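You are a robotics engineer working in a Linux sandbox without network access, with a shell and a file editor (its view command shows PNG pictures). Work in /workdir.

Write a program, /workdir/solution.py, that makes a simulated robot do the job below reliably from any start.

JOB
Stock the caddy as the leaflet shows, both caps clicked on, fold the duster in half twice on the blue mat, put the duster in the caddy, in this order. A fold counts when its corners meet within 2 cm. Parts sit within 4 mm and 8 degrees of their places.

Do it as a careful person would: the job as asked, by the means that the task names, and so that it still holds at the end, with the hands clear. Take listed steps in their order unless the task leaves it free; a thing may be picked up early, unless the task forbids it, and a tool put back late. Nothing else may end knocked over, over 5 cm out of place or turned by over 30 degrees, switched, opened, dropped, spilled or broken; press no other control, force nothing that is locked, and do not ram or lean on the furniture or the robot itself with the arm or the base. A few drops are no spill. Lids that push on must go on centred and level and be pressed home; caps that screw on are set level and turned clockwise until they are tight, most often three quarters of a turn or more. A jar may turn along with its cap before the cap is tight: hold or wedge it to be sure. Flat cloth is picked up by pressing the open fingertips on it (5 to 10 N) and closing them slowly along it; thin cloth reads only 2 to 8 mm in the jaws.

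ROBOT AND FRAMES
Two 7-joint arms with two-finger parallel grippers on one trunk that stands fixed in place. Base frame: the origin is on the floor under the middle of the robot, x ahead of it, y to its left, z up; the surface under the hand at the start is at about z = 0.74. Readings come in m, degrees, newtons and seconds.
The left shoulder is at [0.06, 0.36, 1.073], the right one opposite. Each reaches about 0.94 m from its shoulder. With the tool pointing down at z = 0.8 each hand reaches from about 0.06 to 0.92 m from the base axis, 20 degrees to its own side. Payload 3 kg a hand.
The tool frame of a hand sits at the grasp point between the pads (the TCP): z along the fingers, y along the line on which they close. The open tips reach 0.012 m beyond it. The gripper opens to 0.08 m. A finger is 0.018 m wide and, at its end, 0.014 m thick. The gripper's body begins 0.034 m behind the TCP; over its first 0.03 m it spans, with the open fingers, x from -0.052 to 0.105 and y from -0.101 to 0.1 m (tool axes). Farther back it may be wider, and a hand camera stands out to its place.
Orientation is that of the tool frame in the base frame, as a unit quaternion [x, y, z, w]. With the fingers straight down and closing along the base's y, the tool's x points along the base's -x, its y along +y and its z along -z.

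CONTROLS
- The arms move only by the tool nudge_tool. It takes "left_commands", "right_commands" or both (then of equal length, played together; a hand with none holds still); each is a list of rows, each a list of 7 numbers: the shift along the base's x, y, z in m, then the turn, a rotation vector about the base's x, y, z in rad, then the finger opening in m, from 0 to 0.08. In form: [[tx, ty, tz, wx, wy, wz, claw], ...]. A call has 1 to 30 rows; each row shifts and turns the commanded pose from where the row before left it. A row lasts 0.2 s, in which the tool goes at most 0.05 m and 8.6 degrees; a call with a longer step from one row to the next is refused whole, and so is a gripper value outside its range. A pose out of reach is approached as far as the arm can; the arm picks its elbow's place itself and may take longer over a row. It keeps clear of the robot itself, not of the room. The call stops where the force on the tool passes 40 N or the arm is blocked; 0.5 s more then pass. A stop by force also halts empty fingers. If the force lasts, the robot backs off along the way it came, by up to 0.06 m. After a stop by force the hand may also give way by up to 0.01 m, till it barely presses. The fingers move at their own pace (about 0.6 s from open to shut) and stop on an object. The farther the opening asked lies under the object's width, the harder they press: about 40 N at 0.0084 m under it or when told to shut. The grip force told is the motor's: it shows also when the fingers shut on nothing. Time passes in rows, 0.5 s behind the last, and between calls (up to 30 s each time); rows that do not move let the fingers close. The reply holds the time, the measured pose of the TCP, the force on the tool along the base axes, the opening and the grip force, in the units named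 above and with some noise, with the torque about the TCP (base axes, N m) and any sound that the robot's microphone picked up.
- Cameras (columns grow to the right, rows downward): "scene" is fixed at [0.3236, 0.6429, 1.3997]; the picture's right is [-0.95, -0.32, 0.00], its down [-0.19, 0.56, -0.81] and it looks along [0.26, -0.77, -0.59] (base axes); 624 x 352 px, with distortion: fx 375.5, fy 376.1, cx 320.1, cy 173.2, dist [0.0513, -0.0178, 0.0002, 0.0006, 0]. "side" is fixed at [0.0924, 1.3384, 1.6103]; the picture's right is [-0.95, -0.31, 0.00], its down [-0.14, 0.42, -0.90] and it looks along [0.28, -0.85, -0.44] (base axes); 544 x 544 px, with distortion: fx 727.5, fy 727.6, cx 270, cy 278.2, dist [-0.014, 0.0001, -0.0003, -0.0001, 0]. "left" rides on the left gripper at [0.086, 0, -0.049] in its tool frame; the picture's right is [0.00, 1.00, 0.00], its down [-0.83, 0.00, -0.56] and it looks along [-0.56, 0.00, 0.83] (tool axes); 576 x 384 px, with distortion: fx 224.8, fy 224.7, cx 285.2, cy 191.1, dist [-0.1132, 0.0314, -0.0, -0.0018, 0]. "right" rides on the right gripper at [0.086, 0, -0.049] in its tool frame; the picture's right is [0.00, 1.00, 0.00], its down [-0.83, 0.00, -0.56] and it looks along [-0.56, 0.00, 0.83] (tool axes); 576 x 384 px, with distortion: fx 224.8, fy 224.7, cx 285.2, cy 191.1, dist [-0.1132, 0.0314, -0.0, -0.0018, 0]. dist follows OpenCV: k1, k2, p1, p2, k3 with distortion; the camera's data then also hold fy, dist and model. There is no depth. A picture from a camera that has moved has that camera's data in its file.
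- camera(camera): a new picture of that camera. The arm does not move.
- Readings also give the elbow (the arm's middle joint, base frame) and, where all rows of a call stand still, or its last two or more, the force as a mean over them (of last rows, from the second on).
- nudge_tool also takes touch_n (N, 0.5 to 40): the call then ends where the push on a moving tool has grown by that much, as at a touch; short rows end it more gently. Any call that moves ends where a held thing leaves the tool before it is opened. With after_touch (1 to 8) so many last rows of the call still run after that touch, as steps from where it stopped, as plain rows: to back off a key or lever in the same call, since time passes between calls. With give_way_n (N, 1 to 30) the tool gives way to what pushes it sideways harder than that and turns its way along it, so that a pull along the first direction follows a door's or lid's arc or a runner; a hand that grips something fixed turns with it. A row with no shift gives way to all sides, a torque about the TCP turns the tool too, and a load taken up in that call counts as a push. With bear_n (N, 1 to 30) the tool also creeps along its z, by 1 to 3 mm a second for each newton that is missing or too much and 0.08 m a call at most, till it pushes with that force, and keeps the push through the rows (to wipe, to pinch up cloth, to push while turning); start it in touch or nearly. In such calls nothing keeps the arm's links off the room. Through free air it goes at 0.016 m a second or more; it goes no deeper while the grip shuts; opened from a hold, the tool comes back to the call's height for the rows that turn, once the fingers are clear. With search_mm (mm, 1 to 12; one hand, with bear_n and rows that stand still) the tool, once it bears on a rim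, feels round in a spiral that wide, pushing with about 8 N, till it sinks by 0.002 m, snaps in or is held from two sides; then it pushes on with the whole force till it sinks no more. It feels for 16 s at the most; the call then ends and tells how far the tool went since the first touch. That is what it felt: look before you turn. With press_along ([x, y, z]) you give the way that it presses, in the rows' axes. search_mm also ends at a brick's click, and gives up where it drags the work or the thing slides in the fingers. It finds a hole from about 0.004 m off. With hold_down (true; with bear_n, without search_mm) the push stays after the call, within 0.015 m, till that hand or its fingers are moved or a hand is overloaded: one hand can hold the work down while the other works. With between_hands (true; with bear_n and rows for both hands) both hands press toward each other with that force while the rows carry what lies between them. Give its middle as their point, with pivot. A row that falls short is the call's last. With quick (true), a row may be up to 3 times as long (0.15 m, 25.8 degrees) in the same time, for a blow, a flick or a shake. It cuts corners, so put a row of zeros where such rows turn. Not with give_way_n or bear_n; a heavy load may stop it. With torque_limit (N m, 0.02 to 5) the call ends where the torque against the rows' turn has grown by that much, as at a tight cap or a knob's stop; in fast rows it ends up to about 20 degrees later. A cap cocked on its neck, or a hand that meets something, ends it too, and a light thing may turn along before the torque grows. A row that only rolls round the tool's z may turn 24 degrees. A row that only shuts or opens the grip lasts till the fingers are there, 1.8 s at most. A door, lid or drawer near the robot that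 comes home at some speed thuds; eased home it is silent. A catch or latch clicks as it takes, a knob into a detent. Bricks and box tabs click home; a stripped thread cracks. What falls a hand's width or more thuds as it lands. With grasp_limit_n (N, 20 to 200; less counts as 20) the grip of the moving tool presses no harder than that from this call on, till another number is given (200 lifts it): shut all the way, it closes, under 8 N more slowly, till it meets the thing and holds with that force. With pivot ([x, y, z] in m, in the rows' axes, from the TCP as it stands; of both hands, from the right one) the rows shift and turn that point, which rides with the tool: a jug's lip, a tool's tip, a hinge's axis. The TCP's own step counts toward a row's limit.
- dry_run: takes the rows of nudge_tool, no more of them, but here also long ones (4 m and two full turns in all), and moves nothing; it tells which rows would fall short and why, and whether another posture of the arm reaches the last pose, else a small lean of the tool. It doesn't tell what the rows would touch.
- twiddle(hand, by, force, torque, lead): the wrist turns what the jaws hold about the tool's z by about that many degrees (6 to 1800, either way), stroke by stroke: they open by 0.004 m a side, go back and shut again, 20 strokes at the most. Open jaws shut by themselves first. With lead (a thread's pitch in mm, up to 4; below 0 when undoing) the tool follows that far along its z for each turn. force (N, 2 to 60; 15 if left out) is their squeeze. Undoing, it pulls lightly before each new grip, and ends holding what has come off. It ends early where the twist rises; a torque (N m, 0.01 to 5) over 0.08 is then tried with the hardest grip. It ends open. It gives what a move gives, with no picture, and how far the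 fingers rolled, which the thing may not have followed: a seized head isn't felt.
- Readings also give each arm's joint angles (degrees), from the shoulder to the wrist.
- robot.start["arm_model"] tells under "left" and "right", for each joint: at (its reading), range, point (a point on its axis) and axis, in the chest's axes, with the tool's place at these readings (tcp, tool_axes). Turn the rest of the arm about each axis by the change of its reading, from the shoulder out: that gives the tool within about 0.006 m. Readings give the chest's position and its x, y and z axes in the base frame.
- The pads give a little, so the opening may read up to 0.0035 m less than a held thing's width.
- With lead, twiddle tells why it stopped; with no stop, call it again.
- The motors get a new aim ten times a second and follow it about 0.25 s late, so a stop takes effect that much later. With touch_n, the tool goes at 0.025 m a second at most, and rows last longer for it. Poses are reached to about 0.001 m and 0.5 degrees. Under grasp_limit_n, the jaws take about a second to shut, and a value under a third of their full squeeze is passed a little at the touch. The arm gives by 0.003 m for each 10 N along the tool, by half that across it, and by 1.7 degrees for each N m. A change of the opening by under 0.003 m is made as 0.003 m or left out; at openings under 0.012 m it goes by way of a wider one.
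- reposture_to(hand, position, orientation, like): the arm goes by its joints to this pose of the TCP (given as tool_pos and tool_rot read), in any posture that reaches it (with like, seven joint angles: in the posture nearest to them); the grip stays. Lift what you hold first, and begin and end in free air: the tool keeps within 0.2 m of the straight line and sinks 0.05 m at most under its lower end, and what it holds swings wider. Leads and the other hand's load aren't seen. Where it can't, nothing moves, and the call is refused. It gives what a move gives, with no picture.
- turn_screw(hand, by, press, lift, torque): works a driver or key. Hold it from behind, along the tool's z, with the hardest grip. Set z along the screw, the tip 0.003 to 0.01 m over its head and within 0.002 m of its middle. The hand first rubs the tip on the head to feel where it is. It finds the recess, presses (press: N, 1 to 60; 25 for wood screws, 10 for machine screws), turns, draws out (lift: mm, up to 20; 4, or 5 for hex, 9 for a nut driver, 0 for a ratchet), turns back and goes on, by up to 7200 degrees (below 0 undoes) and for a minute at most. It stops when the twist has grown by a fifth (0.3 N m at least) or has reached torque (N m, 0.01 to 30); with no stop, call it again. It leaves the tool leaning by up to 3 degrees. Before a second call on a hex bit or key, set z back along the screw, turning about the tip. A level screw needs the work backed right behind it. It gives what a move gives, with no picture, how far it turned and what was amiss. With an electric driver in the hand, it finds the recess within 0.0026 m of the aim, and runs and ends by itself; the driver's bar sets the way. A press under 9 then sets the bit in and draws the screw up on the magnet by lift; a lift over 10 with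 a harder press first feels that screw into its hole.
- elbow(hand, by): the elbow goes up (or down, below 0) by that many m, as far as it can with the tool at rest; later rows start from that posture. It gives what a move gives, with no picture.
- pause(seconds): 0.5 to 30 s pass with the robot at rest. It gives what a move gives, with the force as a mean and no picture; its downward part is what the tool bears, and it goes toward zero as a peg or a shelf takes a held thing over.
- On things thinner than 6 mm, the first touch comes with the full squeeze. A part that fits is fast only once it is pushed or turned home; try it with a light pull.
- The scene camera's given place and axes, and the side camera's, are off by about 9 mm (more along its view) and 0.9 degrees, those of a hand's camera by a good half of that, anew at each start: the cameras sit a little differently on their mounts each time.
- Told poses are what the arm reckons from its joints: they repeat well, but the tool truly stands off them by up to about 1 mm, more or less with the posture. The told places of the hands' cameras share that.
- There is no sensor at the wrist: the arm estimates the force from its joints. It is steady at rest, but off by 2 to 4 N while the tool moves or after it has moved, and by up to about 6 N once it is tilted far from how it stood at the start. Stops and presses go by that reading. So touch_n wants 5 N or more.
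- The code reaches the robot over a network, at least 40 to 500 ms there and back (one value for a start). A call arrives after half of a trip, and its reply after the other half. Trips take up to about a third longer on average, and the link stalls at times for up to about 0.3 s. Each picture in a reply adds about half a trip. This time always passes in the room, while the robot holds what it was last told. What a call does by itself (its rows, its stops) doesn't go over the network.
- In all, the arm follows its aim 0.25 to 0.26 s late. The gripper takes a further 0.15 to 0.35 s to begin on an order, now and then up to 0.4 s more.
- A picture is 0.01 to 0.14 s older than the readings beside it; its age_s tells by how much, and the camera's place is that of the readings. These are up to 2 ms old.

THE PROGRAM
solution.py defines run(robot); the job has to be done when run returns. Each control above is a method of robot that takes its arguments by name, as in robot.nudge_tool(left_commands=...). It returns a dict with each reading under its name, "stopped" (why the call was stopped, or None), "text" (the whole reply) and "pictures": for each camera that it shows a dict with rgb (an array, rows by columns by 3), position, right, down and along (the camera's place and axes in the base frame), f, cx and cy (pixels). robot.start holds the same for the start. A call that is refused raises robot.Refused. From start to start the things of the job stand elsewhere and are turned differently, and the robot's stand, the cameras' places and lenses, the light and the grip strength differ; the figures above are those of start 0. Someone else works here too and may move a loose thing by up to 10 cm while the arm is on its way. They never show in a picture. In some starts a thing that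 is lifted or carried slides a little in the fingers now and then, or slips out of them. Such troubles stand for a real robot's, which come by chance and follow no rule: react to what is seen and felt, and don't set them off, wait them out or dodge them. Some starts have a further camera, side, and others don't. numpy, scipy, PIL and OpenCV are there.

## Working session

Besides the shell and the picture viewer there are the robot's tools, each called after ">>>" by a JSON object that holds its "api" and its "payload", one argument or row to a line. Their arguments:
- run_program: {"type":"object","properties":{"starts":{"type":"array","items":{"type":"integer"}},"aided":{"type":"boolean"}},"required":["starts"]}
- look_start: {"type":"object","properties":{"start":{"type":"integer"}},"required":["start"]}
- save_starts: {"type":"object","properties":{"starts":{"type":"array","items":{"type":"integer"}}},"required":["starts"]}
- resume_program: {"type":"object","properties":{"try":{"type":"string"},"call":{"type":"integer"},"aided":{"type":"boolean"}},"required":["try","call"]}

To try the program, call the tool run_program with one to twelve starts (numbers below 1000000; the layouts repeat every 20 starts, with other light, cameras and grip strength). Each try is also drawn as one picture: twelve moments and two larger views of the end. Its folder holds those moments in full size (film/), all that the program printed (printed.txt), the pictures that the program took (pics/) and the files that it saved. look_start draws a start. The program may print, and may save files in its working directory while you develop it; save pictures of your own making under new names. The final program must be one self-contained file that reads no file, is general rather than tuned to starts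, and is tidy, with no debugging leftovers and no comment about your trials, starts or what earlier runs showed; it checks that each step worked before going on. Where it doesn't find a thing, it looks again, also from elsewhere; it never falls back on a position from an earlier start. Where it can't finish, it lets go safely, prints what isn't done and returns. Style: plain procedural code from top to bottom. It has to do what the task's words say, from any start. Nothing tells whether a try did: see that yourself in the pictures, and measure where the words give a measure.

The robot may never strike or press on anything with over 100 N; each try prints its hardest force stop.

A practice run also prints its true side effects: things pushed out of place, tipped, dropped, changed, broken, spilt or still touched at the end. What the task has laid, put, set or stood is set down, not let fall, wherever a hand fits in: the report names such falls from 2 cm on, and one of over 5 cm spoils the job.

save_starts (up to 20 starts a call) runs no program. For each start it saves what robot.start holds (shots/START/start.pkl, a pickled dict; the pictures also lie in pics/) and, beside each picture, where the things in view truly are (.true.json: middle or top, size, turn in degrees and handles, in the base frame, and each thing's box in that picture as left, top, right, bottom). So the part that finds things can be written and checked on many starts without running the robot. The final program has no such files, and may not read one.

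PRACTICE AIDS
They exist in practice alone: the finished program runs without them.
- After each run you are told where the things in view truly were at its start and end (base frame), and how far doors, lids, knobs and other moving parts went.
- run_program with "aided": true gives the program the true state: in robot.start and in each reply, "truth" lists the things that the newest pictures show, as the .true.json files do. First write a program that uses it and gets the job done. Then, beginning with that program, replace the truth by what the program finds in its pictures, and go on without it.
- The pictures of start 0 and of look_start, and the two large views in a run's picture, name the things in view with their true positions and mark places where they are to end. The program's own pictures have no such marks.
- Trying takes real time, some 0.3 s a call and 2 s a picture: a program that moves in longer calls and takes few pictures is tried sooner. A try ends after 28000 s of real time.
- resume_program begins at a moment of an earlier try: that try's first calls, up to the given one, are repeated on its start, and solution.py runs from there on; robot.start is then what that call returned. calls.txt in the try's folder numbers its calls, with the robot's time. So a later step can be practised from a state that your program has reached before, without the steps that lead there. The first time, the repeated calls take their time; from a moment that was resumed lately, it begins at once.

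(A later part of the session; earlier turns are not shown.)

```bash
cd /workdir && cat src/e_cloth.py
```

```text
# ---------------------------------------------------------------- spreading the duster

DUSTER_SIDE = 0.272
PINCH = 0.03                     # the opening with which the fingertips are set on the cloth
WIDE_PINCH = 0.044
ANY_TURN = (0, 25, -25, 45, -45, 70, -70, 90, -90, 135, -135, 180)


def work_line(job):
    """How far from the mat's right edge the middle of the free part of the mat lies."""
    caddy = placed(grid((BLOCK_HALF[0], TRAY_MIDDLE - BLOCK_HALF[1]), (-BLOCK_HALF[1], BLOCK_HALF[1]), 0), job["caddy"])
    return max((on_mat(job, caddy)[:, 1].max() + MAT_SIZE[1]) / 2, MAT_SIZE[1] - 0.18)


def work_front(job):
    """How far from the mat's near edge the spread duster is to begin."""
    return np.clip(on_mat(job, job["leaflet"])[0] - 0.35, 0.035, max(0.05, 0.31 - job["mat"][0]))


def area_of(outline):
    return cv2.contourArea(outline.astype(np.float32), True)


def duster_outline(job, view, height):
    """The duster's outline, anticlockwise in steps of 2 mm, or None."""
    ahead, left = np.arange(-0.1, 0.62, 0.001), np.arange(-0.02, MAT_SIZE[1] + 0.05, 0.001)
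    pixels = project(view, placed(grid(ahead, left, height), job["mat"])).reshape(len(ahead), len(left), 2)
    yellow = sample(view["masks"]["yellow"], pixels) > 0.5
    yellow = cv2.morphologyEx(yellow.astype(np.uint8), cv2.MORPH_OPEN, np.ones((3, 3)))
    yellow = cv2.morphologyEx(yellow, cv2.MORPH_CLOSE, np.ones((5, 5)))
    contour = max(cv2.findContours(yellow, cv2.RETR_EXTERNAL, cv2.CHAIN_APPROX_NONE)[0], key=cv2.contourArea, default=None)
    if contour is None or cv2.contourArea(contour) < 3000:
        return None
    line = placed(np.c_[ahead[contour[:, 0, 1]], left[contour[:, 0, 0]], np.zeros(len(contour))], job["mat"])[:, :2]
    line = ndimage.gaussian_filter1d(line[::int(np.sign(area_of(line)))], 1.5, axis=0, mode="wrap")
    along = np.cumsum(np.linalg.norm(line - np.roll(line, 1, axis=0), axis=1))
    steps = np.arange(0, along[-1], 0.002)
    return np.c_[np.interp(steps, along, line[:, 0], period=along[-1]), np.interp(steps, along, line[:, 1], period=along[-1])]


def look_down(job, xy, height):
    """A view with the right hand's camera straight above this place."""
    yaw = min(165, middle_yaw("right", xy) + 110)
    return look_from(job, xy - facing(yaw, -24).apply(CAMERA_PLACE)[:2], height, yaw, -24)


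def free_fingers(job, hand, lean):
    """Tips the hand low over the mat and draws it aside, which sheds the duster if it has caught on a finger."""
    park(job, HANDS[hand == "left"])
    spot = mat_point(job, work_front(job) + 0.12, work_line(job) - 0.04)
    yaw = middle_yaw(hand, spot)
    aside = spot - 0.08 * np.sign(lean) * heading(yaw)
    travel(job, hand, at(spot, 0.3), yaw, OPEN)
    follow(job, {hand: [(at(spot, 0.1), yaw), (at(spot, 0.1), (yaw, lean)), (at(aside, 0.1), None), (at(aside, 0.2), None)]})
    park(job, "left")


def see_duster(job, level=0.002):
    """The duster's outline, which lies so high, as seen from above it."""
    park(job, "left")
    for lean in (-45, 45) * 3:
        job["claw"]["right"] = OPEN
        view = look_down(job, job["duster"], 0.33)
        outline = duster_outline(job, view, level)
        jaws = tool_pos(job, "right") + tool_rot(job, "right").apply(grid(0, np.linspace(-0.04, 0.04, 17), (-0.012, -0.004)))
        caught = sample(view["masks"]["yellow"], project(view, jaws)[:, None]).mean() > 0.1
        if caught or outline is None:
            print("  lost", caught)  # dev
            free_fingers(job, "right" if caught else "left", lean)
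            job["duster"] = mat_point(job, 0.2, 0.5 if lean < 0 else 0.3)
            continue
        aim, job["duster"] = job["duster"], (outline.min(axis=0) + outline.max(axis=0)) / 2
        if np.linalg.norm(job["duster"] - aim) < 0.06:
            job["view"] = view; report(job, outline)  # dev
            return outline
    raise RuntimeError("the duster was not found")


def tips_of(outline):
    """The outline's outward corners, each with how much it looks like a corner of the cloth itself."""
    def turning(reach):
        before, after = outline - np.roll(outline, reach, axis=0), np.roll(outline, -reach, axis=0) - outline
        return wrap(bearing(after.T) - bearing(before.T)), after - before

    (near, _), (middle, inward), (far, _) = turning(5), turning(11), turning(20)
    sharp = near + middle
    tips = []
    for index in np.flatnonzero((sharp == ndimage.maximum_filter1d(sharp, 15, mode="wrap")) & (middle > 25)):
        square = np.exp(-((middle[index] - 88) / 22) ** 2 - ((far[index] - middle[index] - 3) / 25) ** 2
                        - (max(middle[index] - near[index] - 8, 0) / 20) ** 2)
        tips.append({"index": index, "place": outline[index], "inward": unit(inward[index]), "turn": middle[index],
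                     "corner": max(square, 0.45 * np.clip((middle[index] - 40) / 60, 0, 1))})
    return tips


def edge_between(outline, first, second):
    """The outline from one tip to the next, and how straight it runs."""
    edge = np.roll(outline, -first["index"], axis=0)[:(second["index"] - first["index"]) % len(outline) + 1]
    bulge = (edge - edge[0]) @ heading(bearing(edge[-1] - edge[0]) - 90)
    return edge, np.exp(-(bulge.max() / 0.012) ** 2 - (bulge.min() / 0.025) ** 2)


def pair_merit(outline, first, second):
    """How much it promises to lift the duster by two tips, the second of which follows the first."""
    length = np.linalg.norm(second["place"] - first["place"])
    corners = first["corner"] + second["corner"] + 2 * first["corner"] * second["corner"]
    return ((0.1 < length < DUSTER_SIDE + 0.012) * (0.15 + corners) * (0.25 + edge_between(outline, first, second)[1])
            * (0.1 + length) * 0.6 ** (first["tried"] + second["tried"]))


def tilted(angles, way, tilt):
    """The angles with the fingertips swung that way by so many degrees."""
    swing = Rotation.from_rotvec(tilt * np.append(heading(bearing(way) - 90), 0), degrees=True)
    yaw, pitch, roll = (swing * facing(*angles) * DOWN.inv()).as_euler("ZYX", degrees=True)
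    return np.array([angles[0] + wrap(yaw - angles[0]), -pitch, roll])


def workable(poses):
    """The hands' poses, tilted as far as it takes to reach them and to keep the arms apart."""
    middle, options = np.mean([place for place, _ in poses.values()], axis=0), []
    for inward in range(0, 31, 5):
        option = {}
        for hand, (place, angles) in poses.items():
            angles = tilted(angles, middle - place, inward)
            option[hand] = place, max((tilted(angles, place - SHOULDERS[hand], tilt) for tilt in (0, 8, -8, 16, -16, 24, -24, 32, 40)),
                                      key=lambda angles: min(spare_reach(hand, place, angles), 0.012))
        gap = clearance("right", *option["right"], 0, arm_balls("left", *option["left"])) if len(poses) == 2 else 1
        options.append((gap, option))
        if gap > 0.01:
            break
    return max(options, key=lambda option: option[0])[1]


def carry(job, way, **options):
    """Leads the hands through a list of their poses."""
    return follow(job, {hand: [poses[hand] for poses in way] for hand in way[0]}, **options)


def plan_hands(job, spots, yaws, opening, turns=(0, 180)):
    """The cost and the angles with which the hands best work at their spots, near their yaws; None if they cannot."""
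    points, options = obstacles(job), {}
    for hand, spot in spots.items():
        place, options[hand] = at(spot, TIP), []
        for turn, lean in grid(turns, (0, 10, 20, -10, -20, -30)):
            off_middle = wrap(yaws[hand] + turn - middle_yaw(hand, place))
            angles = np.array([middle_yaw(hand, place) + off_middle, lean, 0])
            bend = wrist_bend(hand, place, angles)
            if (min(spare_reach(hand, place + rise * UP, angles) for rise in (0, 0.08)) > 0.005 and (bend > -6 or len(spots) == 1)
                    and room_around(job, hand, place, angles, opening, points) > 0.008):
                askew = abs(turn if len(spots) == 2 else wrap(turn, 180))
                options[hand].append((askew / 90 + abs(lean) / 60 + abs(off_middle) / 2000 + np.clip(17 - bend, 0, 15) / 15, angles))
        options[hand].sort(key=lambda option: option[0])
    if len(spots) == 1:
        return next(((cost, {hand: angles}) for cost, angles in options[hand]), None)
    plans = []
    for left_cost, left in options["left"][:20]:
        balls = arm_balls("left", at(spots["left"], TIP), left)
        for right_cost, right in options["right"][:20]:
            gap = clearance("right", at(spots["right"], TIP), right, opening, balls)
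            if gap > 0.01:
                plans.append((left_cost + right_cost + 25 * max(0.02 - gap, 0), {"left": left, "right": right}))
    return min(plans, key=lambda plan: plan[0], default=None)


def plan_one_hand(job, spot, yaw, opening, turns=(0, 180)):
    """The hand that best works alone at the spot and its angles, or None."""
    plans = [(plan[0] + 0.2 * (hand == "left"), hand, plan[1][hand]) for hand in HANDS
             if (plan := plan_hands(job, {hand: spot}, {hand: yaw}, opening, turns))]
    return min(plans, key=lambda plan: plan[0])[1:] if plans else None


def hover_over(job, spots, angles, opening):
    """Brings the hands just above their spots, and the other one out of the way; returns whether they got there."""
    for hand in HANDS:
        if hand not in spots:
            park(job, hand)
    for hand in sorted(spots, reverse=True):
        first = beside(spots["left"], spots["right"]) if hand == "left" and len(spots) == 2 else spots[hand]
        if travel(job, hand, at(first, 0.1), angles[hand], opening):
            return False
    follow(job, {hand: [(at(spot, height), angles[hand]) for height in (0.1, 0.04)] for hand, spot in spots.items()}, step=0.025)
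    return all(np.linalg.norm(tool_pos(job, hand)[:2] - spot) < 0.006 for hand, spot in spots.items())


def beside(left, right):
    """Where the left hand waits while the right one comes or goes."""
    away = left + 0.12 * unit(unit(left - right) + (0, 1)) - SHOULDERS["left"][:2]
    return SHOULDERS["left"][:2] + unit(away) * np.clip(np.linalg.norm(away), 0.36, 0.76)


def press_on(job, hands, force):
    """Sets the fingertips on the cloth with this force or a little more."""
    lift_to(job, hands, TIP + 0.001, step=0.005, touch_n=6)
    for _ in range(10):
        hands = [hand for hand in hands if tool_force(job, hand)[2] < force]
        rows = {}
        for hand in hands:
            push = tool_force(job, hand)[2]
            gap = np.clip(tool_pos(job, hand)[2] - TABLE - TIP - 0.002, 0, 0.003) * (push < 2.5)
            rows[hand] = [[0, 0, -down, 0, 0, 0, job["claw"][hand]] for down in (gap + 0.0003 * (force + 3 - push), 0)]
        if not rows or play(job, rows):
            break


def pinch(job, spots, angles, opening):
    """Pinches up the top layer at the spots; returns whether every hand has got hold of it."""
    if not hover_over(job, spots, angles, opening):
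        return False
    for deeper in (0, 0.006, 0.012):
        empty = [hand for hand in spots if not holds_cloth(job, hand)]
        if not empty:
            break
        if deeper:
            follow(job, {hand: [(at(spots[hand] + deeper * unit(job["duster"] - spots[hand]), 0.04), None)] for hand in empty},
                   claw=opening + deeper, rest=2)
        press_on(job, empty, 6)
        closing = [[0] * 6 + [width] for width in np.linspace(opening + deeper, 0, 8)[1:]]
        shut_and_lift(job, {hand: closing for hand in empty})
    return all(holds_cloth(job, hand) for hand in spots)


def scoop(job, edges, inward, angles, depth, thick):
    """One finger of each hand holds the cloth down while the other pushes all layers of its edge up against it."""
    def pose(hand, opening):
        roll = np.degrees(thick / max(opening + 0.014, 0.032))
        return at(edges[hand] + (depth + wider - opening / 2) * inward, -opening / 2 * np.radians(roll)), rolled(angles[hand], inward, roll)

    def row(hand, before, after):
        (start, start_angles), (end, end_angles) = pose(hand, before), pose(hand, after)
        return [*(end - start), *(facing(*end_angles) * facing(*start_angles).inv()).as_rotvec(), after]

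    for wider in (0, 0.003, 0.006):
        openings = np.linspace(depth + 0.012 + 2 * wider, 0.004, 11)[[0, 0, *range(11)]]
        poses = {hand: pose(hand, openings[0]) for hand in edges if not holds_cloth(job, hand)}
        if not poses:
            break
        if wider:
            follow(job, {hand: [(at(place, 0.04), turn)] for hand, (place, turn) in poses.items()}, claw=openings[0], rest=3)
        elif not hover_over(job, {hand: poses[hand][0][:2] for hand in edges}, {hand: poses[hand][1] for hand in edges}, openings[0]):
            break
        press_on(job, poses, 6)
        shut_and_lift(job, {hand: [row(hand, *pair) for pair in zip(openings, openings[1:])] + [[0] * 7] for hand in poses})
    return all(holds_cloth(job, hand) for hand in edges)


def shut_and_lift(job, rows):
    if play(job, rows, grasp_limit_n=200):
        set_claw(job, rows, 0)
    f = [round(tool_force(job, hand)[2]) for hand in rows]  # dev
    lift_to(job, rows, 0.034, step=0.01, rest=2)
    print("  took", job["now"]["clock"], len(next(iter(rows.values()))), {hand[0]: jaw_width(job, hand) for hand in rows}, f)  # dev


def holds_cloth(job, hand):
    return job["claw"][hand] == 0 and jaw_width(job, hand) > 0.0008


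def let_go(job, hands, opening=PINCH):
    set_claw(job, hands, opening)
    lift_to(job, hands, max(0.08, *(tool_pos(job, hand)[2] - TABLE for hand in hands)), step=0.02)


def withdraw(job, hands):
    if len(hands) == 2:
        move(job, "left", at(beside(*(tool_pos(job, hand)[:2] for hand in HANDS)), max(0.12, tool_pos(job, "left")[2] - TABLE)))
    park(job, "left")


def lay_out(job, hands):
    """Lifts the held duster till it hangs free, and draws it toward the robot while it sinks; returns why that stopped."""
    angles = {hand: tool_angles(job, hand) for hand in hands}
    middle, line = np.mean([tool_pos(job, hand)[:2] for hand in hands], axis=0), work_line(job)
    offsets = {hand: tool_pos(job, hand)[:2] - middle for hand in hands}
    both = len(hands) == 2
    turn = wrap(job["mat"][2] + 90 - bearing(offsets["left"])) if both else 0
    length = 0.27 if both else 0.34
    front = work_front(job)
    far = min(on_mat(job, job["leaflet"])[0] - 0.03, front + 0.11 + length)

    def poses(centre, height, share=1):
        legs = {}
        for hand in hands:
            place = at(centre + placed([(*offsets[hand], 0)], (0, 0, share * turn))[0, :2], height)
            yaw = np.clip(angles[hand][0] + share * turn, *middle_yaw(hand, place) + np.array([-115, 115]))
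            legs[hand] = place, np.array([yaw, *angles[hand][1:] * (1 - share)])
        return workable(legs)

    start = mat_point(job, front + 0.2, line)
    rise = [poses(middle, height, 0) for height in (0.1, 0.2)]
    if carry(job, rise + [poses(middle + k * (start - middle), length + 0.06, k) for k in (0, 0.25, 0.5, 0.75, 1)], step=0.03):
        return job["now"]["stopped"]
    if both:
        for hand in hands:
            offsets[hand] = 0.123 * unit(offsets[hand])
        follow(job, {hand: [(place, None)] for hand, (place, _) in poses(start, length + 0.06).items()}, step=0.003, touch_n=6)
        half = np.linalg.norm(tool_pos(job, "left") - tool_pos(job, "right")) / 2 - 0.003
        half -= TIP * np.mean([np.linalg.norm(tool_rot(job, hand).apply(UP)[:2]) for hand in hands])
        offsets = {hand: half * unit(offset) for hand, offset in offsets.items()}
        print("  stretched", round(2 * half, 3), [jaw_width(job, hand) for hand in hands])  # dev
    job["duster"] = mat_point(job, front + length / 2, line)
    descent = ((far - 0.01, length), (front + length - 0.05, length - 0.05), (front + 0.025, 0.028))
    return (carry(job, [poses(start, length + 0.06), poses(mat_point(job, far, line), length + 0.04)], step=0.03, rest=4)
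            or carry(job, [poses(mat_point(job, ahead, line), height) for ahead, height in descent], step=0.025))


def spot_inside(outline, place, depth=0.023):
    """The point nearest to the place that lies so deep inside the outline, or as deep as it can."""
    spots = place + grid(*[np.arange(-0.06, 0.061, 0.002)] * 2)
    depths = np.array([cv2.pointPolygonTest(outline.astype(np.float32), tuple(spot), True) for spot in spots])
    return spots[np.argmin(np.linalg.norm(spots - place, axis=1) + 4 * np.maximum(depth - depths, 0))]


def grips_for(outline, first, second):
    """The ways to take two tips, the better first: their spots, and for a scoop the way into the cloth."""
    edge, straight = edge_between(outline, first, second)
    grips = [([first["spot"], second["spot"]], None)]
    if straight > 0.3 and not first["tried"] + second["tried"] and area_of(outline) > 0.3 * DUSTER_SIDE ** 2:
        along = (edge - edge[0]) @ unit(edge[-1] - edge[0])
        grips.insert(0, (edge[(along > 0.014) & (along < along[-1] - 0.014)][[0, -1]], heading(bearing(edge[-1] - edge[0]) + 90)))
    return grips


def tries_at(job, spot):
    """How often the duster has been taken hold of about here, one time after the other."""
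    return sum(np.linalg.norm(spot - other) < 0.045 for other in job["tried"])


def choose_grip(job, outline):
    """Where the hands are to take hold of the duster next, their angles, and the way of the scoop or None for a pinch."""
    tips = tips_of(outline)
    for tip in tips:
        tip["spot"] = spot_inside(outline, tip["place"])
        tip["tried"] = tries_at(job, tip["spot"])
    pairs = sorted(((pair_merit(outline, first, second), i, k) for i, first in enumerate(tips) for k, second in enumerate(tips)), reverse=True)
    best, grip = 0.04, None
    for merit, i, k in pairs[:8]:
        for rank, (ends, inward) in enumerate(grips_for(outline, tips[i], tips[k]) if merit > best else []):
            for left, right in (ends, ends[::-1]):
                way, spots = bearing(left - right), {"left": left, "right": right}
                if merit / (1 + rank) > best and abs(wrap(way - 90)) < 110:
                    plan = plan_hands(job, spots, {"left": way + 180, "right": way}, WIDE_PINCH, ANY_TURN if inward is None else (0, 180))
                    worth = merit / (1 + rank + 0.2 * plan[0] + 0.002 * abs(wrap(way - 90))) if plan else 0
                    if worth > best:
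                        best, grip = worth, (spots, plan[1], inward)
    print(" pairs", [round(float(m), 2) for m, i, k in pairs[:3]], round(best, 2), grip and grip[2] is not None)  # dev
    if grip:
        return grip
    middle = outline.mean(axis=0)
    for tip in sorted(tips, key=lambda tip: -0.6 ** tip["tried"] * (tip["corner"] + 8 * np.linalg.norm(tip["place"] - middle))):
        plan = plan_one_hand(job, tip["spot"], bearing(tip["inward"]), PINCH, ANY_TURN)
        if plan:
            return {plan[0]: tip["spot"]}, {plan[0]: plan[1]}, None
    raise RuntimeError("the duster is out of reach")


def lift_and_lay(job, outline):
    """Takes the duster by two tips or by one and lays it out anew, unless a scoop has caught more than one layer."""
    spots, angles, inward = choose_grip(job, outline)
    draw(job, outline, spots, angles, inward)  # dev
    if inward is None:
        pinch(job, spots, angles, PINCH)
    else:
        scoop(job, spots, inward, angles, 0.024, 0.0014)
    doubled = inward is not None and max(jaw_width(job, hand) for hand in spots) > 0.0028
    failed = [spot for hand, spot in spots.items() if doubled or not holds_cloth(job, hand)]
    if failed:
        job["tried"] += failed
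    else:
        if lay_out(job, list(spots)) and len(spots) == 2:
            free = "left" if holds_cloth(job, "right") else "right"
            set_claw(job, [free], PINCH)
            park(job, free)
            del spots[free]
            lay_out(job, list(spots))
        job["tried"] = [tool_pos(job, hand)[:2] for hand, spot in spots.items() for _ in range(1 + tries_at(job, spot))]
    let_go(job, spots)
    withdraw(job, spots)


def corners_of(outline, yaw=0):
    """Where the four sides of the outline meet, looking toward yaw: near right, far right, far left, near left."""
    box = cv2.boxPoints(cv2.minAreaRect(outline.astype(np.float32))).astype(float)
    box = box[::int(np.sign(area_of(box)))]
    box = np.roll(box, -np.argmax([unit(side) @ heading(yaw) for side in np.roll(box, -1, axis=0) - box]), axis=0)
    lines = []
    for start, end in zip(box, np.roll(box, -1, axis=0)):
        way = bearing(end - start)
        share = (outline - start) @ heading(way) / np.linalg.norm(end - start)
        inward = (outline - start) @ heading(way + 90)
        side = outline[(np.abs(share - 0.5) < 0.36) & (inward < inward.max() / 2)]
        side = side if len(side) > 5 else np.array([start, end])
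        dx, dy, x, y = cv2.fitLine(1000 * side.astype(np.float32), cv2.DIST_HUBER, 0, 0.01, 0.01).ravel()
        lines.append((-dy, dx, (dx * y - dy * x) / 1000))
    lines = np.array(lines, float)
    return np.array([np.linalg.lstsq(lines[[i - 1, i], :2], lines[[i - 1, i], 2], rcond=None)[0] for i in range(4)])


def sides_of(corners):
    """The lengths of the right, far, left and near side."""
    return np.linalg.norm(np.roll(corners, -1, axis=0) - corners, axis=1)


def missing_at(outline, corners):
    """How far each corner lies outside the outline."""
    return np.array([-cv2.pointPolygonTest(outline.astype(np.float32), tuple(corner), True) for corner in corners])


def rolled(angles, way, roll):
    """The angles rolled so that the finger that lies toward way is the higher one."""
    return np.array([*angles[:2], roll * np.sign(heading(angles[0] + 90) @ way)])


def sweep(job, ends, ways, angles):
    """One finger holds the cloth while the other strokes it out to its edge, which turns back what lies folded over."""
    starts = {hand: ends[hand] - OPEN * ways[hand] for hand in ends}
    follow(job, {hand: [(at(starts[hand], 0.06), rolled(angles[hand], ways[hand], 1.5))] for hand in ends}, claw=0.012, rest=2)
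    lift_to(job, ends, 0.03)
    press_on(job, ends, 3)
    play(job, {hand: [[*0.0034 * ways[hand], 0, 0, 0, 0, opening] for opening in np.linspace(0.0188, OPEN, 10)]
               + [[0] * 6 + [OPEN]] for hand in ends}, bear_n=4)
    lift_to(job, ends, 0.07, step=0.02)


def smooth(job, end, way):
    """Strokes the cloth out to this point of its edge with one hand."""
    spot = end - 0.06 * way
    plan = plan_one_hand(job, spot, bearing(way) + 90, OPEN)
    if plan:
        hand, angles = plan
        park(job, HANDS[hand == "left"])
        if not travel(job, hand, at(spot, 0.08), angles, 0.012):
            sweep(job, {hand: end}, {hand: way}, {hand: angles})


def smooth_corner(job, corners, i, missing):
    way = unit(unit(corners[i] - corners[i - 1]) + unit(corners[i] - corners[i - 3]))
    smooth(job, corners[i] - max(0, 2 * missing - 0.055) * way, way)


def lies_square(job, outline):
    """Whether the duster lies nearly open and square to the mat."""
    corners = corners_of(outline)
    askew = wrap(bearing((np.roll(corners, -1, axis=0) - corners).T) - job["mat"][2], 90)
    print("  spread?", askew.round(), (1000 * missing_at(outline, corners)).round(), round(area_of(outline) / DUSTER_SIDE ** 2, 2))  # dev
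    return (sides_of(corners).min() > 0.21 and np.abs(askew).max() < 15 and np.ptp(askew) < 10
            and area_of(outline) > 0.9 * area_of(corners) and missing_at(outline, corners).max() < 0.055)


def spread_duster(job):
    """Lifts, lays out and smooths the duster until it lies flat; returns its outline."""
    strokes, uncurled = 0, False
    for attempt in range(40):
        outline = see_duster(job)
        if over_caddy(job, outline).any():
            shake_out(job, outline)
            continue
        if lies_square(job, outline):
            corners, leeway = corners_of(outline), 0.00025 * attempt
            missing = missing_at(outline, corners)
            whole = sides_of(corners).min() > DUSTER_SIDE - 0.012 - leeway and area_of(outline) > (DUSTER_SIDE - 0.007 - leeway) ** 2
            if whole and uncurled and missing.max() < 0.006 + 0.001 * strokes + leeway:
                return outline
            # The near corners, by which it was held, may be curled up although they look whole from above.
            ears = [i for i in (1, 2) if missing[i] > (0.006 if whole else 0.012)]
            ears += [i for i in (3, 0) if whole and (missing[i] > 0.006 or not uncurled)]
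            if ears and strokes < 1 + whole:
                strokes, uncurled = strokes + 1, whole
                for i in ears:
                    smooth_corner(job, corners, i, missing[i])
                continue
        strokes, uncurled = 0, False
        lift_and_lay(job, outline)
    raise RuntimeError("the duster does not lie flat")
```

```bash
cd /workdir && cat src/f_fold.py src/g_run.py; cat src/t_common.py src/t_x.py; cat mk.py fin.sh b.sh
```

```text
# ---------------------------------------------------------------- folding the duster and putting it away

CORNER_GAP = 0.02


def back_off(job, hand):
    """Lets go of the cloth and draws the fingers straight out of it."""
    set_claw(job, [hand], 0.024)
    shift(job, hand, tool_rot(job, hand).apply(-0.07 * UP), step=0.015)


def fold_once(job, outline):
    """Lifts the flat duster by its middle line and draws it onto the mat doubled; returns whether it was held all the way."""
    corners = corners_of(outline)
    across, along = corners[2:].sum(axis=0) - corners[:2].sum(axis=0), corners[1:3].sum(axis=0) - corners[::3].sum(axis=0)
    # The fold is set a little askew, which makes up for what the outer layer loses round the second fold.
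    way, half = 0.45 * bearing(across) + 0.55 * (bearing(along) + 90) + 0.6, np.linalg.norm(across) / 4 - 0.02
    sides = {"left": 1, "right": -1}
    spots = {hand: corners.mean(axis=0) + side * half * heading(way) + 0.0015 * heading(way + 90) for hand, side in sides.items()}
    plan = plan_hands(job, spots, {"left": way + 180, "right": way}, WIDE_PINCH, (0, 15, -15))
    done = plan is not None and pinch(job, spots, plan[1], WIDE_PINCH)
    if done:
        first, line = max(-0.05, 0.27 - job["mat"][0]), work_line(job)
        last = min(first + 0.26, on_mat(job, job["leaflet"])[0] - 0.08)
        path = [workable({hand: (at(mat_point(job, first + k * (last - first), line + side * half), height),
                                 plan[1][hand] + (job["mat"][2] + 90 - way, 0, 0)) for hand, side in sides.items()})
                for k, height in ((0, 0.16), (0, 0.135), (0.45, 0.112), (0.72, 0.085), (1, 0.028))]
        carry(job, [{hand: (at(spots[hand], 0.16), None) for hand in HANDS}, path[0]], step=0.02, rest=4)
        carry(job, path[1:], step=0.015)
        done = all(holds_cloth(job, hand) for hand in HANDS)
        job["duster"] = mat_point(job, last - 0.06, line)
    let_go(job, HANDS)
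    withdraw(job, HANDS)
    return done


def misfit(outline, depth, width):
    """How far the outline is from a rectangle of this size."""
    corners = corners_of(outline)
    return max(np.abs(sides_of(corners) - (depth, width, depth, width)).max(), missing_at(outline, corners).max() - 0.005)


def fold_again(job, outline):
    """Lays the right end of the once folded duster on its left end; returns whether it was held all the way."""
    corners = corners_of(outline)
    right, left = corners[:2].mean(axis=0), corners[2:].mean(axis=0)
    way = unit(left - right)
    goal, yaw = left - 0.044 * way, bearing(way) - 90
    hand = "right" if spare_reach("right", at(goal, 0.03), rolled((yaw, 0), way, -25)) > 0.012 else "left"
    plan = plan_hands(job, {hand: right + 0.03 * way}, {hand: yaw}, OPEN)
    done = plan is not None and scoop(job, {hand: right}, way, plan[1], 0.045, 0.0028)
    if done:
        lift_to(job, [hand], 0.052, step=0.015, rest=2)
        start, path = tool_pos(job, hand)[:2], []
        for k, height, roll in ((0.25, 0.068, 0), (0.55, 0.096, -8), (0.82, 0.063, -18), (1, 0.021, -25)):
            angles = rolled(plan[1][hand], way, roll)
            path.append((at(start + k * (goal - start), height) - facing(*angles).apply(TIP * UP), angles))
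        follow(job, {hand: path}, step=0.02)
        done = holds_cloth(job, hand)
        job["duster"] = left + (right - left) / 4
    back_off(job, hand)
    return done


def layer_corners(view, place, ways):
    """The corners of the layers that show round a place: points from which edges run about along both ways."""
    steps, inner, length = np.arange(-0.02, 0.07, 0.0004), np.s_[125:, 125:], 40
    points = place + np.c_[grid(steps, steps) @ ways, np.zeros(len(steps) ** 2)].reshape(len(steps), len(steps), 3)
    pixels = project(view, points)
    light = np.log(sample(view["smooth"], pixels)[..., :2].mean(axis=2) + 8)
    blueness = sample(view["tint"], pixels)[..., 1]
    cloth = blueness < 0.6 * np.median(blueness[inner])

    def slope(image, blur):
        return np.array([ndimage.gaussian_filter(image, blur, order) for order in ((1, 0), (0, 1))])

    def along_edge(turn, order):
        edge = np.tensordot(heading(turn + 90)[::order], rise, 1)
        return np.mean([np.roll(edge, -np.rint(k * heading(turn)[::order]).astype(int), (0, 1)) for k in range(2, length)], axis=0)

    rise = slope(light, 1) - slope(light, 4)
    rise = np.where(ndimage.minimum_filter(cloth, 5), rise / (5.5 * np.median(np.abs(rise[0][inner])) + 1e-4), slope(6.0 * cloth, 1))
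    rise /= np.maximum(np.linalg.norm(rise, axis=0), 1)
    turns = np.arange(-52, 53, 4)
    first, second = (np.array([along_edge(order * turn, order) for turn in turns]) for order in (1, -1))
    onward = first[np.abs(turns) < 30].max(axis=0)
    first = 0.6 * first + 0.4 * np.array([np.roll(onward, -np.rint(length * heading(turn)).astype(int), (0, 1)) for turn in turns])
    rating = np.minimum(first, ndimage.maximum_filter1d(second, 13, axis=0)).max(axis=0)
    rating = ndimage.gaussian_filter(rating, 1)[:-length, :-length]
    return points[:-length, :-length][(rating == ndimage.maximum_filter(rating, 13)) & (rating > 0.62), :2]


def see_corners(job, corners, level):
    """The corners of the layers at the last of these corners, as seen at a slant from close by."""
    ways = np.array([unit(corners[2] - corners[3]), unit(corners[0] - corners[3])])
    points, middle = obstacles(job), middle_yaw("right", corners[3])
    for lean, turn in grid((0, -12, -24, -36), (55, 20, 90)):
        yaw = middle + wrap(bearing(ways[1]) + turn - middle)
        camera = facing(yaw, lean).apply(CAMERA_PLACE)
        place = at(corners[3] + (0.008 - (0.047 + camera[2]) * np.array([0.14, 0.42])) @ ways - camera[:2], 0.055)
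        if room_around(job, "right", place, (yaw, lean), OPEN, points) > 0.015 and spare_reach("right", place, (yaw, lean)) > 0:
            break
    job["claw"]["right"] = OPEN
    view = look_from(job, place, 0.055, yaw, lean)
    keep(job, view, corners, level, ways, layer_corners(view, at(corners[3], level), ways))  # dev
    return layer_corners(view, at(corners[3], level), ways)


def gap_of(points):
    return np.linalg.norm(points[:, None] - points, axis=2).max() if len(points) else np.inf


def shake_out(job, outline):
    """Lifts the top layer of the duster by the corner away from the caddy's block, and lays it out on the mat."""
    free = placed([(-0.3, 0.2, 0)], job["caddy"])[0, :2] if over_caddy(job, outline).any() else mat_point(job, 0, MAT_SIZE[1])
    for place in sorted(outline[::8], key=lambda place: np.linalg.norm(place - free)):
        spot = spot_inside(outline, place, 0.038)
        plan = plan_hands(job, {"right": spot}, {"right": bearing(job["duster"] - spot)}, PINCH, ANY_TURN)
        if plan:
            if pinch(job, {"right": spot}, plan[1], PINCH):
                lay_out(job, ["right"])
            break
    let_go(job, ["right"])
    job["tried"] = [tool_pos(job, "right")[:2]]


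def fold_duster(job, strict):
    """Spreads the duster and folds it twice; returns whether that has worked."""
    if not fold_once(job, spread_duster(job)):
        return False
    outline = see_duster(job)
    print("FOLD1", round(misfit(outline, 0.1345, 0.277), 4))  # dev
    if misfit(outline, 0.1345, 0.277) > (0.0075 if strict else 0.02) or not fold_again(job, outline):
        job["tried"] = [spot_inside(outline, corner) for corner in np.repeat(corners_of(outline), (1, 3, 3, 1), axis=0)]
        return False
    outline = see_duster(job)
    print("FOLD2", round(misfit(outline, 0.137, 0.139), 3))  # dev
    for _ in range(2):
        if misfit(outline, 0.137, 0.139) > 0.03:
            break
        corners = corners_of(outline)
        smooth(job, corners[2:].mean(axis=0), unit(corners[3] - corners[0]))
        smooth_corner(job, corners, 3, 0)
        outline = see_duster(job)
        print("TIDY", round(misfit(outline, 0.137, 0.139), 3))  # dev
        # The slanted view overstates the gap to a corner that stands up.
        if misfit(outline, 0.137, 0.139) < 0.02 and gap_of(see_corners(job, corners_of(outline), 0.006)) < CORNER_GAP + 0.003 or not strict:
            return True
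    shake_out(job, outline)
    return False


def tray_middle(job):
    return placed([(TRAY_MIDDLE, 0, 0)], job["caddy"])[0, :2]


def plan_entry(job):
    """The way, along the block, on which the duster is drawn into the tray, where the hand ends and its angles there."""
    points, tray = obstacles(job), tray_middle(job)
    way = heading(job["caddy"][2] + 90)
    way = way * np.sign(way @ (tray - mat_point(job, 0.35, 0.4)))
    yaw, plans = wrap(bearing(way) + 90), []
    for beyond, lean, roll in grid((0.044, 0.038, 0.033), (0, 10, 20, -10, -20), (0, 6, 12, 18)):
        angles = rolled((yaw, lean), way, roll)
        end = tray + beyond * way - facing(*angles).apply(TIP * UP)[:2]
        places = [at(end - back * way, height) for back, height in ((0, 0.03), (0.05, 0.06), (0.17, 0.06), (0.02, 0.12))]
        room = min(room_to_work(job, place, angles, 0.024, points) for place in places)
        plans.append((min(room, 0.012) + 0.5 * beyond - 1e-4 * (abs(lean) + roll), way, end, angles))
    return max(plans, key=lambda plan: plan[0])[1:]


def draw_into_tray(job, outline):
    """Takes the folded duster by its last fold and draws it over the rim into the tray; returns whether it was held all the way."""
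    corners = corners_of(outline)
    fold, yaw = corners[:2].mean(axis=0), bearing(corners[1] - corners[0])
    way, end, angles = plan_entry(job)
    plan = plan_hands(job, {"right": fold + 0.02 * heading(yaw + 90)}, {"right": yaw}, OPEN, (0,))
    done = plan is not None and scoop(job, {"right": fold}, heading(yaw + 90), plan[1], 0.026, 0.003)
    if done:
        lift_to(job, ["right"], 0.052, step=0.015, rest=2)
        rel(job)  # dev
        start, start_angles = tool_pos(job, "right")[:2], plan[1]["right"]
        lead = end - np.clip((end - start) @ way - 0.1, 0.17, 0.26) * way
        bend = lead + 0.4 * (start - lead) - 0.4 * max((start - lead) @ way, 0) * way
        path = [(at(bend, 0.055), start_angles), (at(lead, 0.06), (start_angles + angles) / 2), (at(end - 0.1 * way, 0.065), angles),
                (at(end - 0.04 * way, 0.06), angles), (at(end, 0.045), angles), (at(end, 0.03), angles)]
        follow(job, {"right": path}, step=0.01)
        done = holds_cloth(job, "right")
        job["duster"] = tray_middle(job)
    back_off(job, "right")
    return done


def slide_top(job, spot, by):
    """Slides the duster's top layer with the fingertips."""
    plan = plan_hands(job, {"right": spot}, {"right": job["caddy"][2]}, 0.004, ANY_TURN)
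    if plan and hover_over(job, {"right": spot}, plan[1], 0.004):
        press_on(job, ["right"], 4)
        shift(job, "right", np.append(by, 0), step=0.003)
        lift_to(job, ["right"], 0.07, step=0.02)


def square_up(job, outline):
    """Slides the top layer, which falls short on the way over the rim, back to the lowest; returns the gap that is left."""
    corners = corners_of(outline, plan_entry(job)[2][0])
    inward, found = unit(corners[0] - corners[3]), see_corners(job, corners, FLOOR + 0.006)
    lowest = found[np.argsort(found @ inward)[:1]]
    for _ in range(5):
        gap = gap_of(found)
        if not 0.016 < gap < 0.06:
            break
        top = found[np.argmax(found @ inward)]
        if (top - lowest[0]) @ inward < 0.009:
            break
        by = lowest[0] - top + 0.006 * inward
        print("  slide", (1000 * by).round())  # dev
        slide_top(job, top + 0.055 * unit(corners[1] - corners[3]), unit(by) * min(1.2 * np.linalg.norm(by), 0.018))
        found = np.vstack([see_corners(job, corners, FLOOR + 0.006), lowest])
        if gap_of(found) > gap - 0.002:
            break
    return gap_of(found)


def stow_duster(job):
    """Puts the folded duster in the caddy's tray; returns whether it lies inside with its corners together."""
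    outline = see_duster(job)
    for _ in range(3):
        if over_caddy(job, outline).any() or misfit(outline, 0.137, 0.139) > 0.03:
            break
        outline = see_duster(job, FLOOR + 0.002 if draw_into_tray(job, outline) else 0.002)
    print("TRAY", round(misfit(outline, 0.138, 0.138), 3), (np.abs(in_caddy(job, outline) - (TRAY_MIDDLE, 0)).max(0) * 1000).round())  # dev
    if over_caddy(job, outline).mean() < 0.6 or square_up(job, outline) > CORNER_GAP - 0.001:
        return False
    outline = see_duster(job, FLOOR + 0.002)
    print("FIXED", round(misfit(outline, 0.138, 0.138), 3), (np.abs(in_caddy(job, outline) - (TRAY_MIDDLE, 0)).max(0) * 1000).round())  # dev
    return np.abs(in_caddy(job, outline) - (TRAY_MIDDLE, 0)).max() < BLOCK_HALF[1] + 0.006 and misfit(outline, 0.138, 0.14) < 0.026


# ---------------------------------------------------------------- the whole job

def clear_hands(job):
    """Sets down whatever the hands still hold, and takes them up and away."""
    holding = [hand for hand in HANDS if job["claw"][hand] == 0]
    if holding:
        lift_to(job, holding, 0.025, step=0.005, touch_n=6)
        let_go(job, holding, 0.05)
    for hand in HANDS:
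        lift_to(job, [hand], max(0.25, tool_pos(job, hand)[2] - TABLE))


def run(robot):
    job = {"robot": robot, "now": robot.start, "claw": dict.fromkeys(HANDS, OPEN), "heard": "", "balance": {},
           "mount": dict.fromkeys(HANDS, np.zeros(6)), "parts": {}, "stocked": [], "bumps": [], "tried": []}
    job["T"] = {}  # dev
    stowed = False
    try:
        survey(job)
        stock_caddy(job)
        dump(job); print("STOCKED", job["now"]["clock"])  # dev
        for tries_left in range(6, -1, -1):
            if fold_duster(job, strict=tries_left > 1):
                check_stock(job)
                stowed = stow_duster(job)
            if stowed and again(job): stowed = False  # dev
            if stowed:
                break
        check_stock(job)
        extra(job)  # dev
    except (RuntimeError, robot.Refused) as trouble:
        print(f"Stopped: {trouble}.")
    clear_hands(job)
    for name in PARTS:
        if name not in job["stocked"]:
            print(f"Not done: the {name} is not in its place.")
    if not stowed:
        print("Not done: the duster does not lie in the caddy with its corners together.")
    print("END", job["now"]["clock"], " " * 2500)  # dev

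def say(job, tag, hand='right'):
    n=job['now']
    print(tag, n['clock'], n[hand+'_tool_pos'], n[hand+'_wrist_force'], n[hand+'_gripper_width'], n[hand+'_gripper_force'], (n['stopped'] or '')[:20])
def begin(robot):
    return {'robot': robot, 'now': robot.start, 'claw': {h: (0.0 if robot.start[h+'_gripper_force']>3 else min(0.08,robot.start[h+'_gripper_width'])) for h in HANDS}, 'T': {}, 'heard':'',
      'balance':{}, 'mount':{h:np.zeros(6) for h in HANDS}, 'parts':{}, 'stocked':[], 'bumps':[], 'tried':[], 'heap':np.zeros((0,3))}
_play = play
def play(job, rows, **o):
    s = _play(job, rows, **o)
    if s and 'as much as was asked' not in s: print('STOP', job['now']['clock'], s[:80], '' if 'held thing' in s else [(job['now'][h+'_tool_pos'],job['now'][h+'_elbow'],job['now'][h+'_joint angles']) for h in rows])
    x={k:v for k,v in job['now'].items() if not k.startswith(('left_','right_','chest','text','clock','stopped','pict','truth','arm_m','head','stops so')) and 'joints allow' not in k}
    if x: print('NOTE', job['now']['clock'], x)
    return s
def dump(job):
    print('STATE', repr({k:(job[k].round(5).tolist()) for k in ('mat','leaflet','caddy')}|{'mount':job['mount']['right'].round(4).tolist()}))
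def snap(job,cam):
    r=job['robot'].camera(camera=cam)
    for t in r.get('truth',[]):
        if t['name']=='duster': job['T']=t
    return r
_look=look
def look(job,hand):
    real=job['robot']
    class Spy:
        def camera(self,camera):
            r=real.camera(camera=camera); job['rgb']=r['pictures'][camera]['rgb']
            for t in r.get('truth',[]):
                if t['name']=='duster': job['T']=t
            return r
    job['robot']=Spy()
    try: return _look(job,hand)
    finally: job['robot']=real
def report(job,outline):
    job['n']=job.get('n',0)+1
    Q=corners_of(outline); C=np.array(job['T'].get('own_corners',np.zeros((4,3))))[:,:2]
    gaps=[int(1000*np.linalg.norm(C[i]-C[k])) for i in range(4) for k in range(i) if np.linalg.norm(C[i]-C[k])<.1]
    print('SEE',job['n'],job['now']['clock'],job['T'].get('lies_open'),job['T'].get('top_z'),cs(job),'Q',str((Q*1000).round().astype(int).tolist()).replace(',',''),(sides_of(Q)*1000).round(),gaps)
    draw(job,outline,{},{})
def draw(job,outline,spots,angles,inward=None):
    if spots: print(' grip',{h:(spots[h].round(3).tolist(),np.round(angles[h]).tolist()) for h in spots})
    c=(outline.min(0)+outline.max(0))/2; t=np.arange(-0.2,0.2,0.00125)[:320]
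    X=np.stack(np.broadcast_arrays(c[0]-t[:,None],c[1]-t[None,:],TABLE+0.002),-1)
    im=cv2.remap(job['rgb'][:,:,::-1].copy(),project(job['view'],X).astype(np.float32),None,cv2.INTER_CUBIC)
    px=lambda p:(int(round((c[1]-p[1]+.2)*800)),int(round((c[0]-p[0]+.2)*800)))
    for p in outline[::3]: cv2.circle(im,px(p),0,(255,255,255),-1)
    for i,p in enumerate(job['T'].get('own_corners',[])): cv2.circle(im,px(p),2,(0,0,255),-1); cv2.putText(im,str(i),px(p),0,.4,(0,0,255))
    for h,p in spots.items():
        d=heading(angles[h][0]+90)*0.015; cv2.line(im,px(p-d),px(p+d),(255,0,0) if h=='left' else (0,160,0),2)
    cv2.imwrite(f"see{job['n']:02d}.png",im)
    np.savez(f"see{job['n']:02d}.npz",outline=outline,corners=np.array(job['T'].get('own_corners',[])))
def restore(job,st):
    for k in ('mat','leaflet','caddy'): job[k]=np.array(st[k])
    job['mount']['right']=np.array(st['mount']); job['stocked']=list(PARTS); job['parts']={n:(seat_of(job,n),UP) for n in PARTS}
    job['duster']=mat_point(job,0.16,0.5)

ST0={'mat':[0.40096,-0.51544,0.24],'leaflet':[0.85336,-0.1006,3.24],'caddy':[0.66621,-0.38576,-0.154],'mount':[0.5074,-0.5396,-6.2138,0.3376,0.5252,-0.4082]}
def corners(job): return np.array(job['T']['own_corners'])[:,:2]
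def cs(job): return ' '.join('(%d %d %d)'%tuple(np.round((np.array(c)-(0,0,TABLE))*1000)) for c in job['T'].get('own_corners',[]))
def shot(job,*hands):
    for h in hands: snap(job,h); job['k']=job.get('k',0)+1
    print('  C',job['now']['clock'],cs(job),[((tool_pos(job,h)-(0,0,TABLE))*1000).round().astype(int).tolist() for h in hands if h in HANDS])
ST65={'mat': [0.4012, -0.566, 0.2], 'leaflet': [0.77987, -0.16947, 0.8], 'caddy': [0.6852, -0.46599, 0.6997], 'mount': [-2.5823, 1.8713, 1.4882, 0.5059, -0.0078, -0.2412]}
ST30={'mat': [0.4488, -0.5168, -0.13333], 'leaflet': [0.86785, -0.08232, 0.13333], 'caddy': [0.61677, -0.43639, -97.46314], 'mount': [2.3467, 0.7201, 8.7258, 0.2787, -0.5084, -0.4847]}
ST31={'mat': [0.1984, -0.5168, -0.06667], 'leaflet': [0.65084, -0.12531, 0.73333], 'caddy': [0.46602, -0.38559, 0.04623], 'mount': [-2.3548, 5.9405, -3.1353, 0.3147, -0.094, -0.0953]}
ST58={'mat': [0.349, -0.5666, -0.2], 'leaflet': [0.79432, -0.18014, 0.0], 'caddy': [0.50188, -0.48377, -92.15363], 'mount': [-0.9503, -2.4721, 5.1102, -0.4904, 0.2965, -0.0078]}
def keep(job,v,c,level,ways,found):
    job['m']=job.get('m',0)+1; C=np.array(job['T'].get('own_corners',np.zeros((4,3)))); G=C[:,None]-C
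    np.savez_compressed(f"close{job['m']:02d}.npz",c=c[3],level=level,ways=ways,corners=C,rgb=job['rgb'],place=v['place'],axes=v['axes'],lens=v['lens'],dist=v['dist'],balance=np.append(*job['balance']['right']))
    print('GAP',job['m'],round(1000*np.linalg.norm(found[:,None]-found,axis=2).max(initial=0),1),'xy',round(1000*np.linalg.norm(G[...,:2],axis=2).max()),'3d',round(1000*np.linalg.norm(G,axis=2).max()))
def again(job):
    job['cycles']=job.get('cycles',0)+1; print('STOWED',job['now']['clock'])
    return job['cycles']<CYCLES and job['now']['clock']<1000
def resumed(robot):
    job=begin(robot); job['t0']=min(POINTS,key=lambda t:abs(t-robot.start['clock'])); restore(job,POINTS[job['t0']]); dump(job)
    job['duster']=(tool_pos(job,'right')+tool_rot(job,'right').apply(CAMERA_PLACE))[:2]
    return job
def rel(job):
    if 'truth' not in job['robot'].start: return
    snap(job,'right'); C=np.array(job['T']['own_corners'])*1000; print('   rel',(C[:,1]-C[2,1]).round(),(C[:,0]-C[2,0]).round(),C[:,2]-740,'trail',round(C[2,1]-1000*tool_pos(job,'right')[1]),jaw_width(job,'right'))

def run(robot):
    job=resumed(robot); spots={h:tool_pos(job,h)[:2] for h in HANDS if holds_cloth(job,h)}
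    st=lambda:print([(job['now'][h+'_gripper_force'],job['now'][h+'_wrist_force'],jaw_width(job,h)) for h in HANDS])
    st()
    set_claw(job,HANDS,0,grasp_limit_n=LIM); st()
    print(lay_out(job, list(spots))); st(); snap(job,'scene')
# mk.py 'python lines' : builds solution.py with these globals in front of src/t_x.py
import sys,subprocess
open('src/t_y.py','w').write('\n'+sys.argv[1]+'\n'+open('src/t_x.py').read()); subprocess.run('sh b.sh y',shell=True)
cd /workdir; cat src/[a-s]_*.py | grep -v '  # dev$' > solution.py; python -m py_compile solution.py; python lint.py
cd /workdir; cat src/[a-s]_*.py src/t_points.py src/t_common.py src/t_$1.py > solution.py; python -m py_compile solution.py
```

```bash
cd /workdir && ls runs | tail -30; ls runs/087_start516; grep -n -i "stop" runs/087_start516/calls.txt | head -70 | cut -c1-220; sed -n 120,140p runs/087_start516/calls.txt | cut -c1-220
```

```text
081_start452
081_start454
081_start464
082_start454
083_start454
084_start454
085_start454
086_start500
086_start501
086_start502
086_start503
086_start504
086_start505
086_start506
086_start507
086_start508
086_start509
087_start510
087_start511
087_start512
087_start513
087_start514
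087_start515
087_start516
087_start517
087_start518
087_start519
088_start516
089_start516
090_start516
calls.txt
film
film.png
pics
printed.txt
solution.py
120 252.2 s nudge_tool
121 254.4 s nudge_tool
122 256.5 s nudge_tool
123 257.6 s nudge_tool
124 258.7 s nudge_tool
125 263.1 s nudge_tool
126 264.6 s nudge_tool
127 266.1 s nudge_tool
128 267.5 s nudge_tool
129 269.8 s nudge_tool
130 274.1 s nudge_tool
131 276.7 s nudge_tool
132 278.2 s nudge_tool
133 279.1 s nudge_tool
134 282.9 s nudge_tool
135 283.0 s camera
136 285.1 s nudge_tool
137 286.4 s reposture_to
138 286.6 s camera
139 293.8 s nudge_tool
140 298.7 s nudge_tool
```

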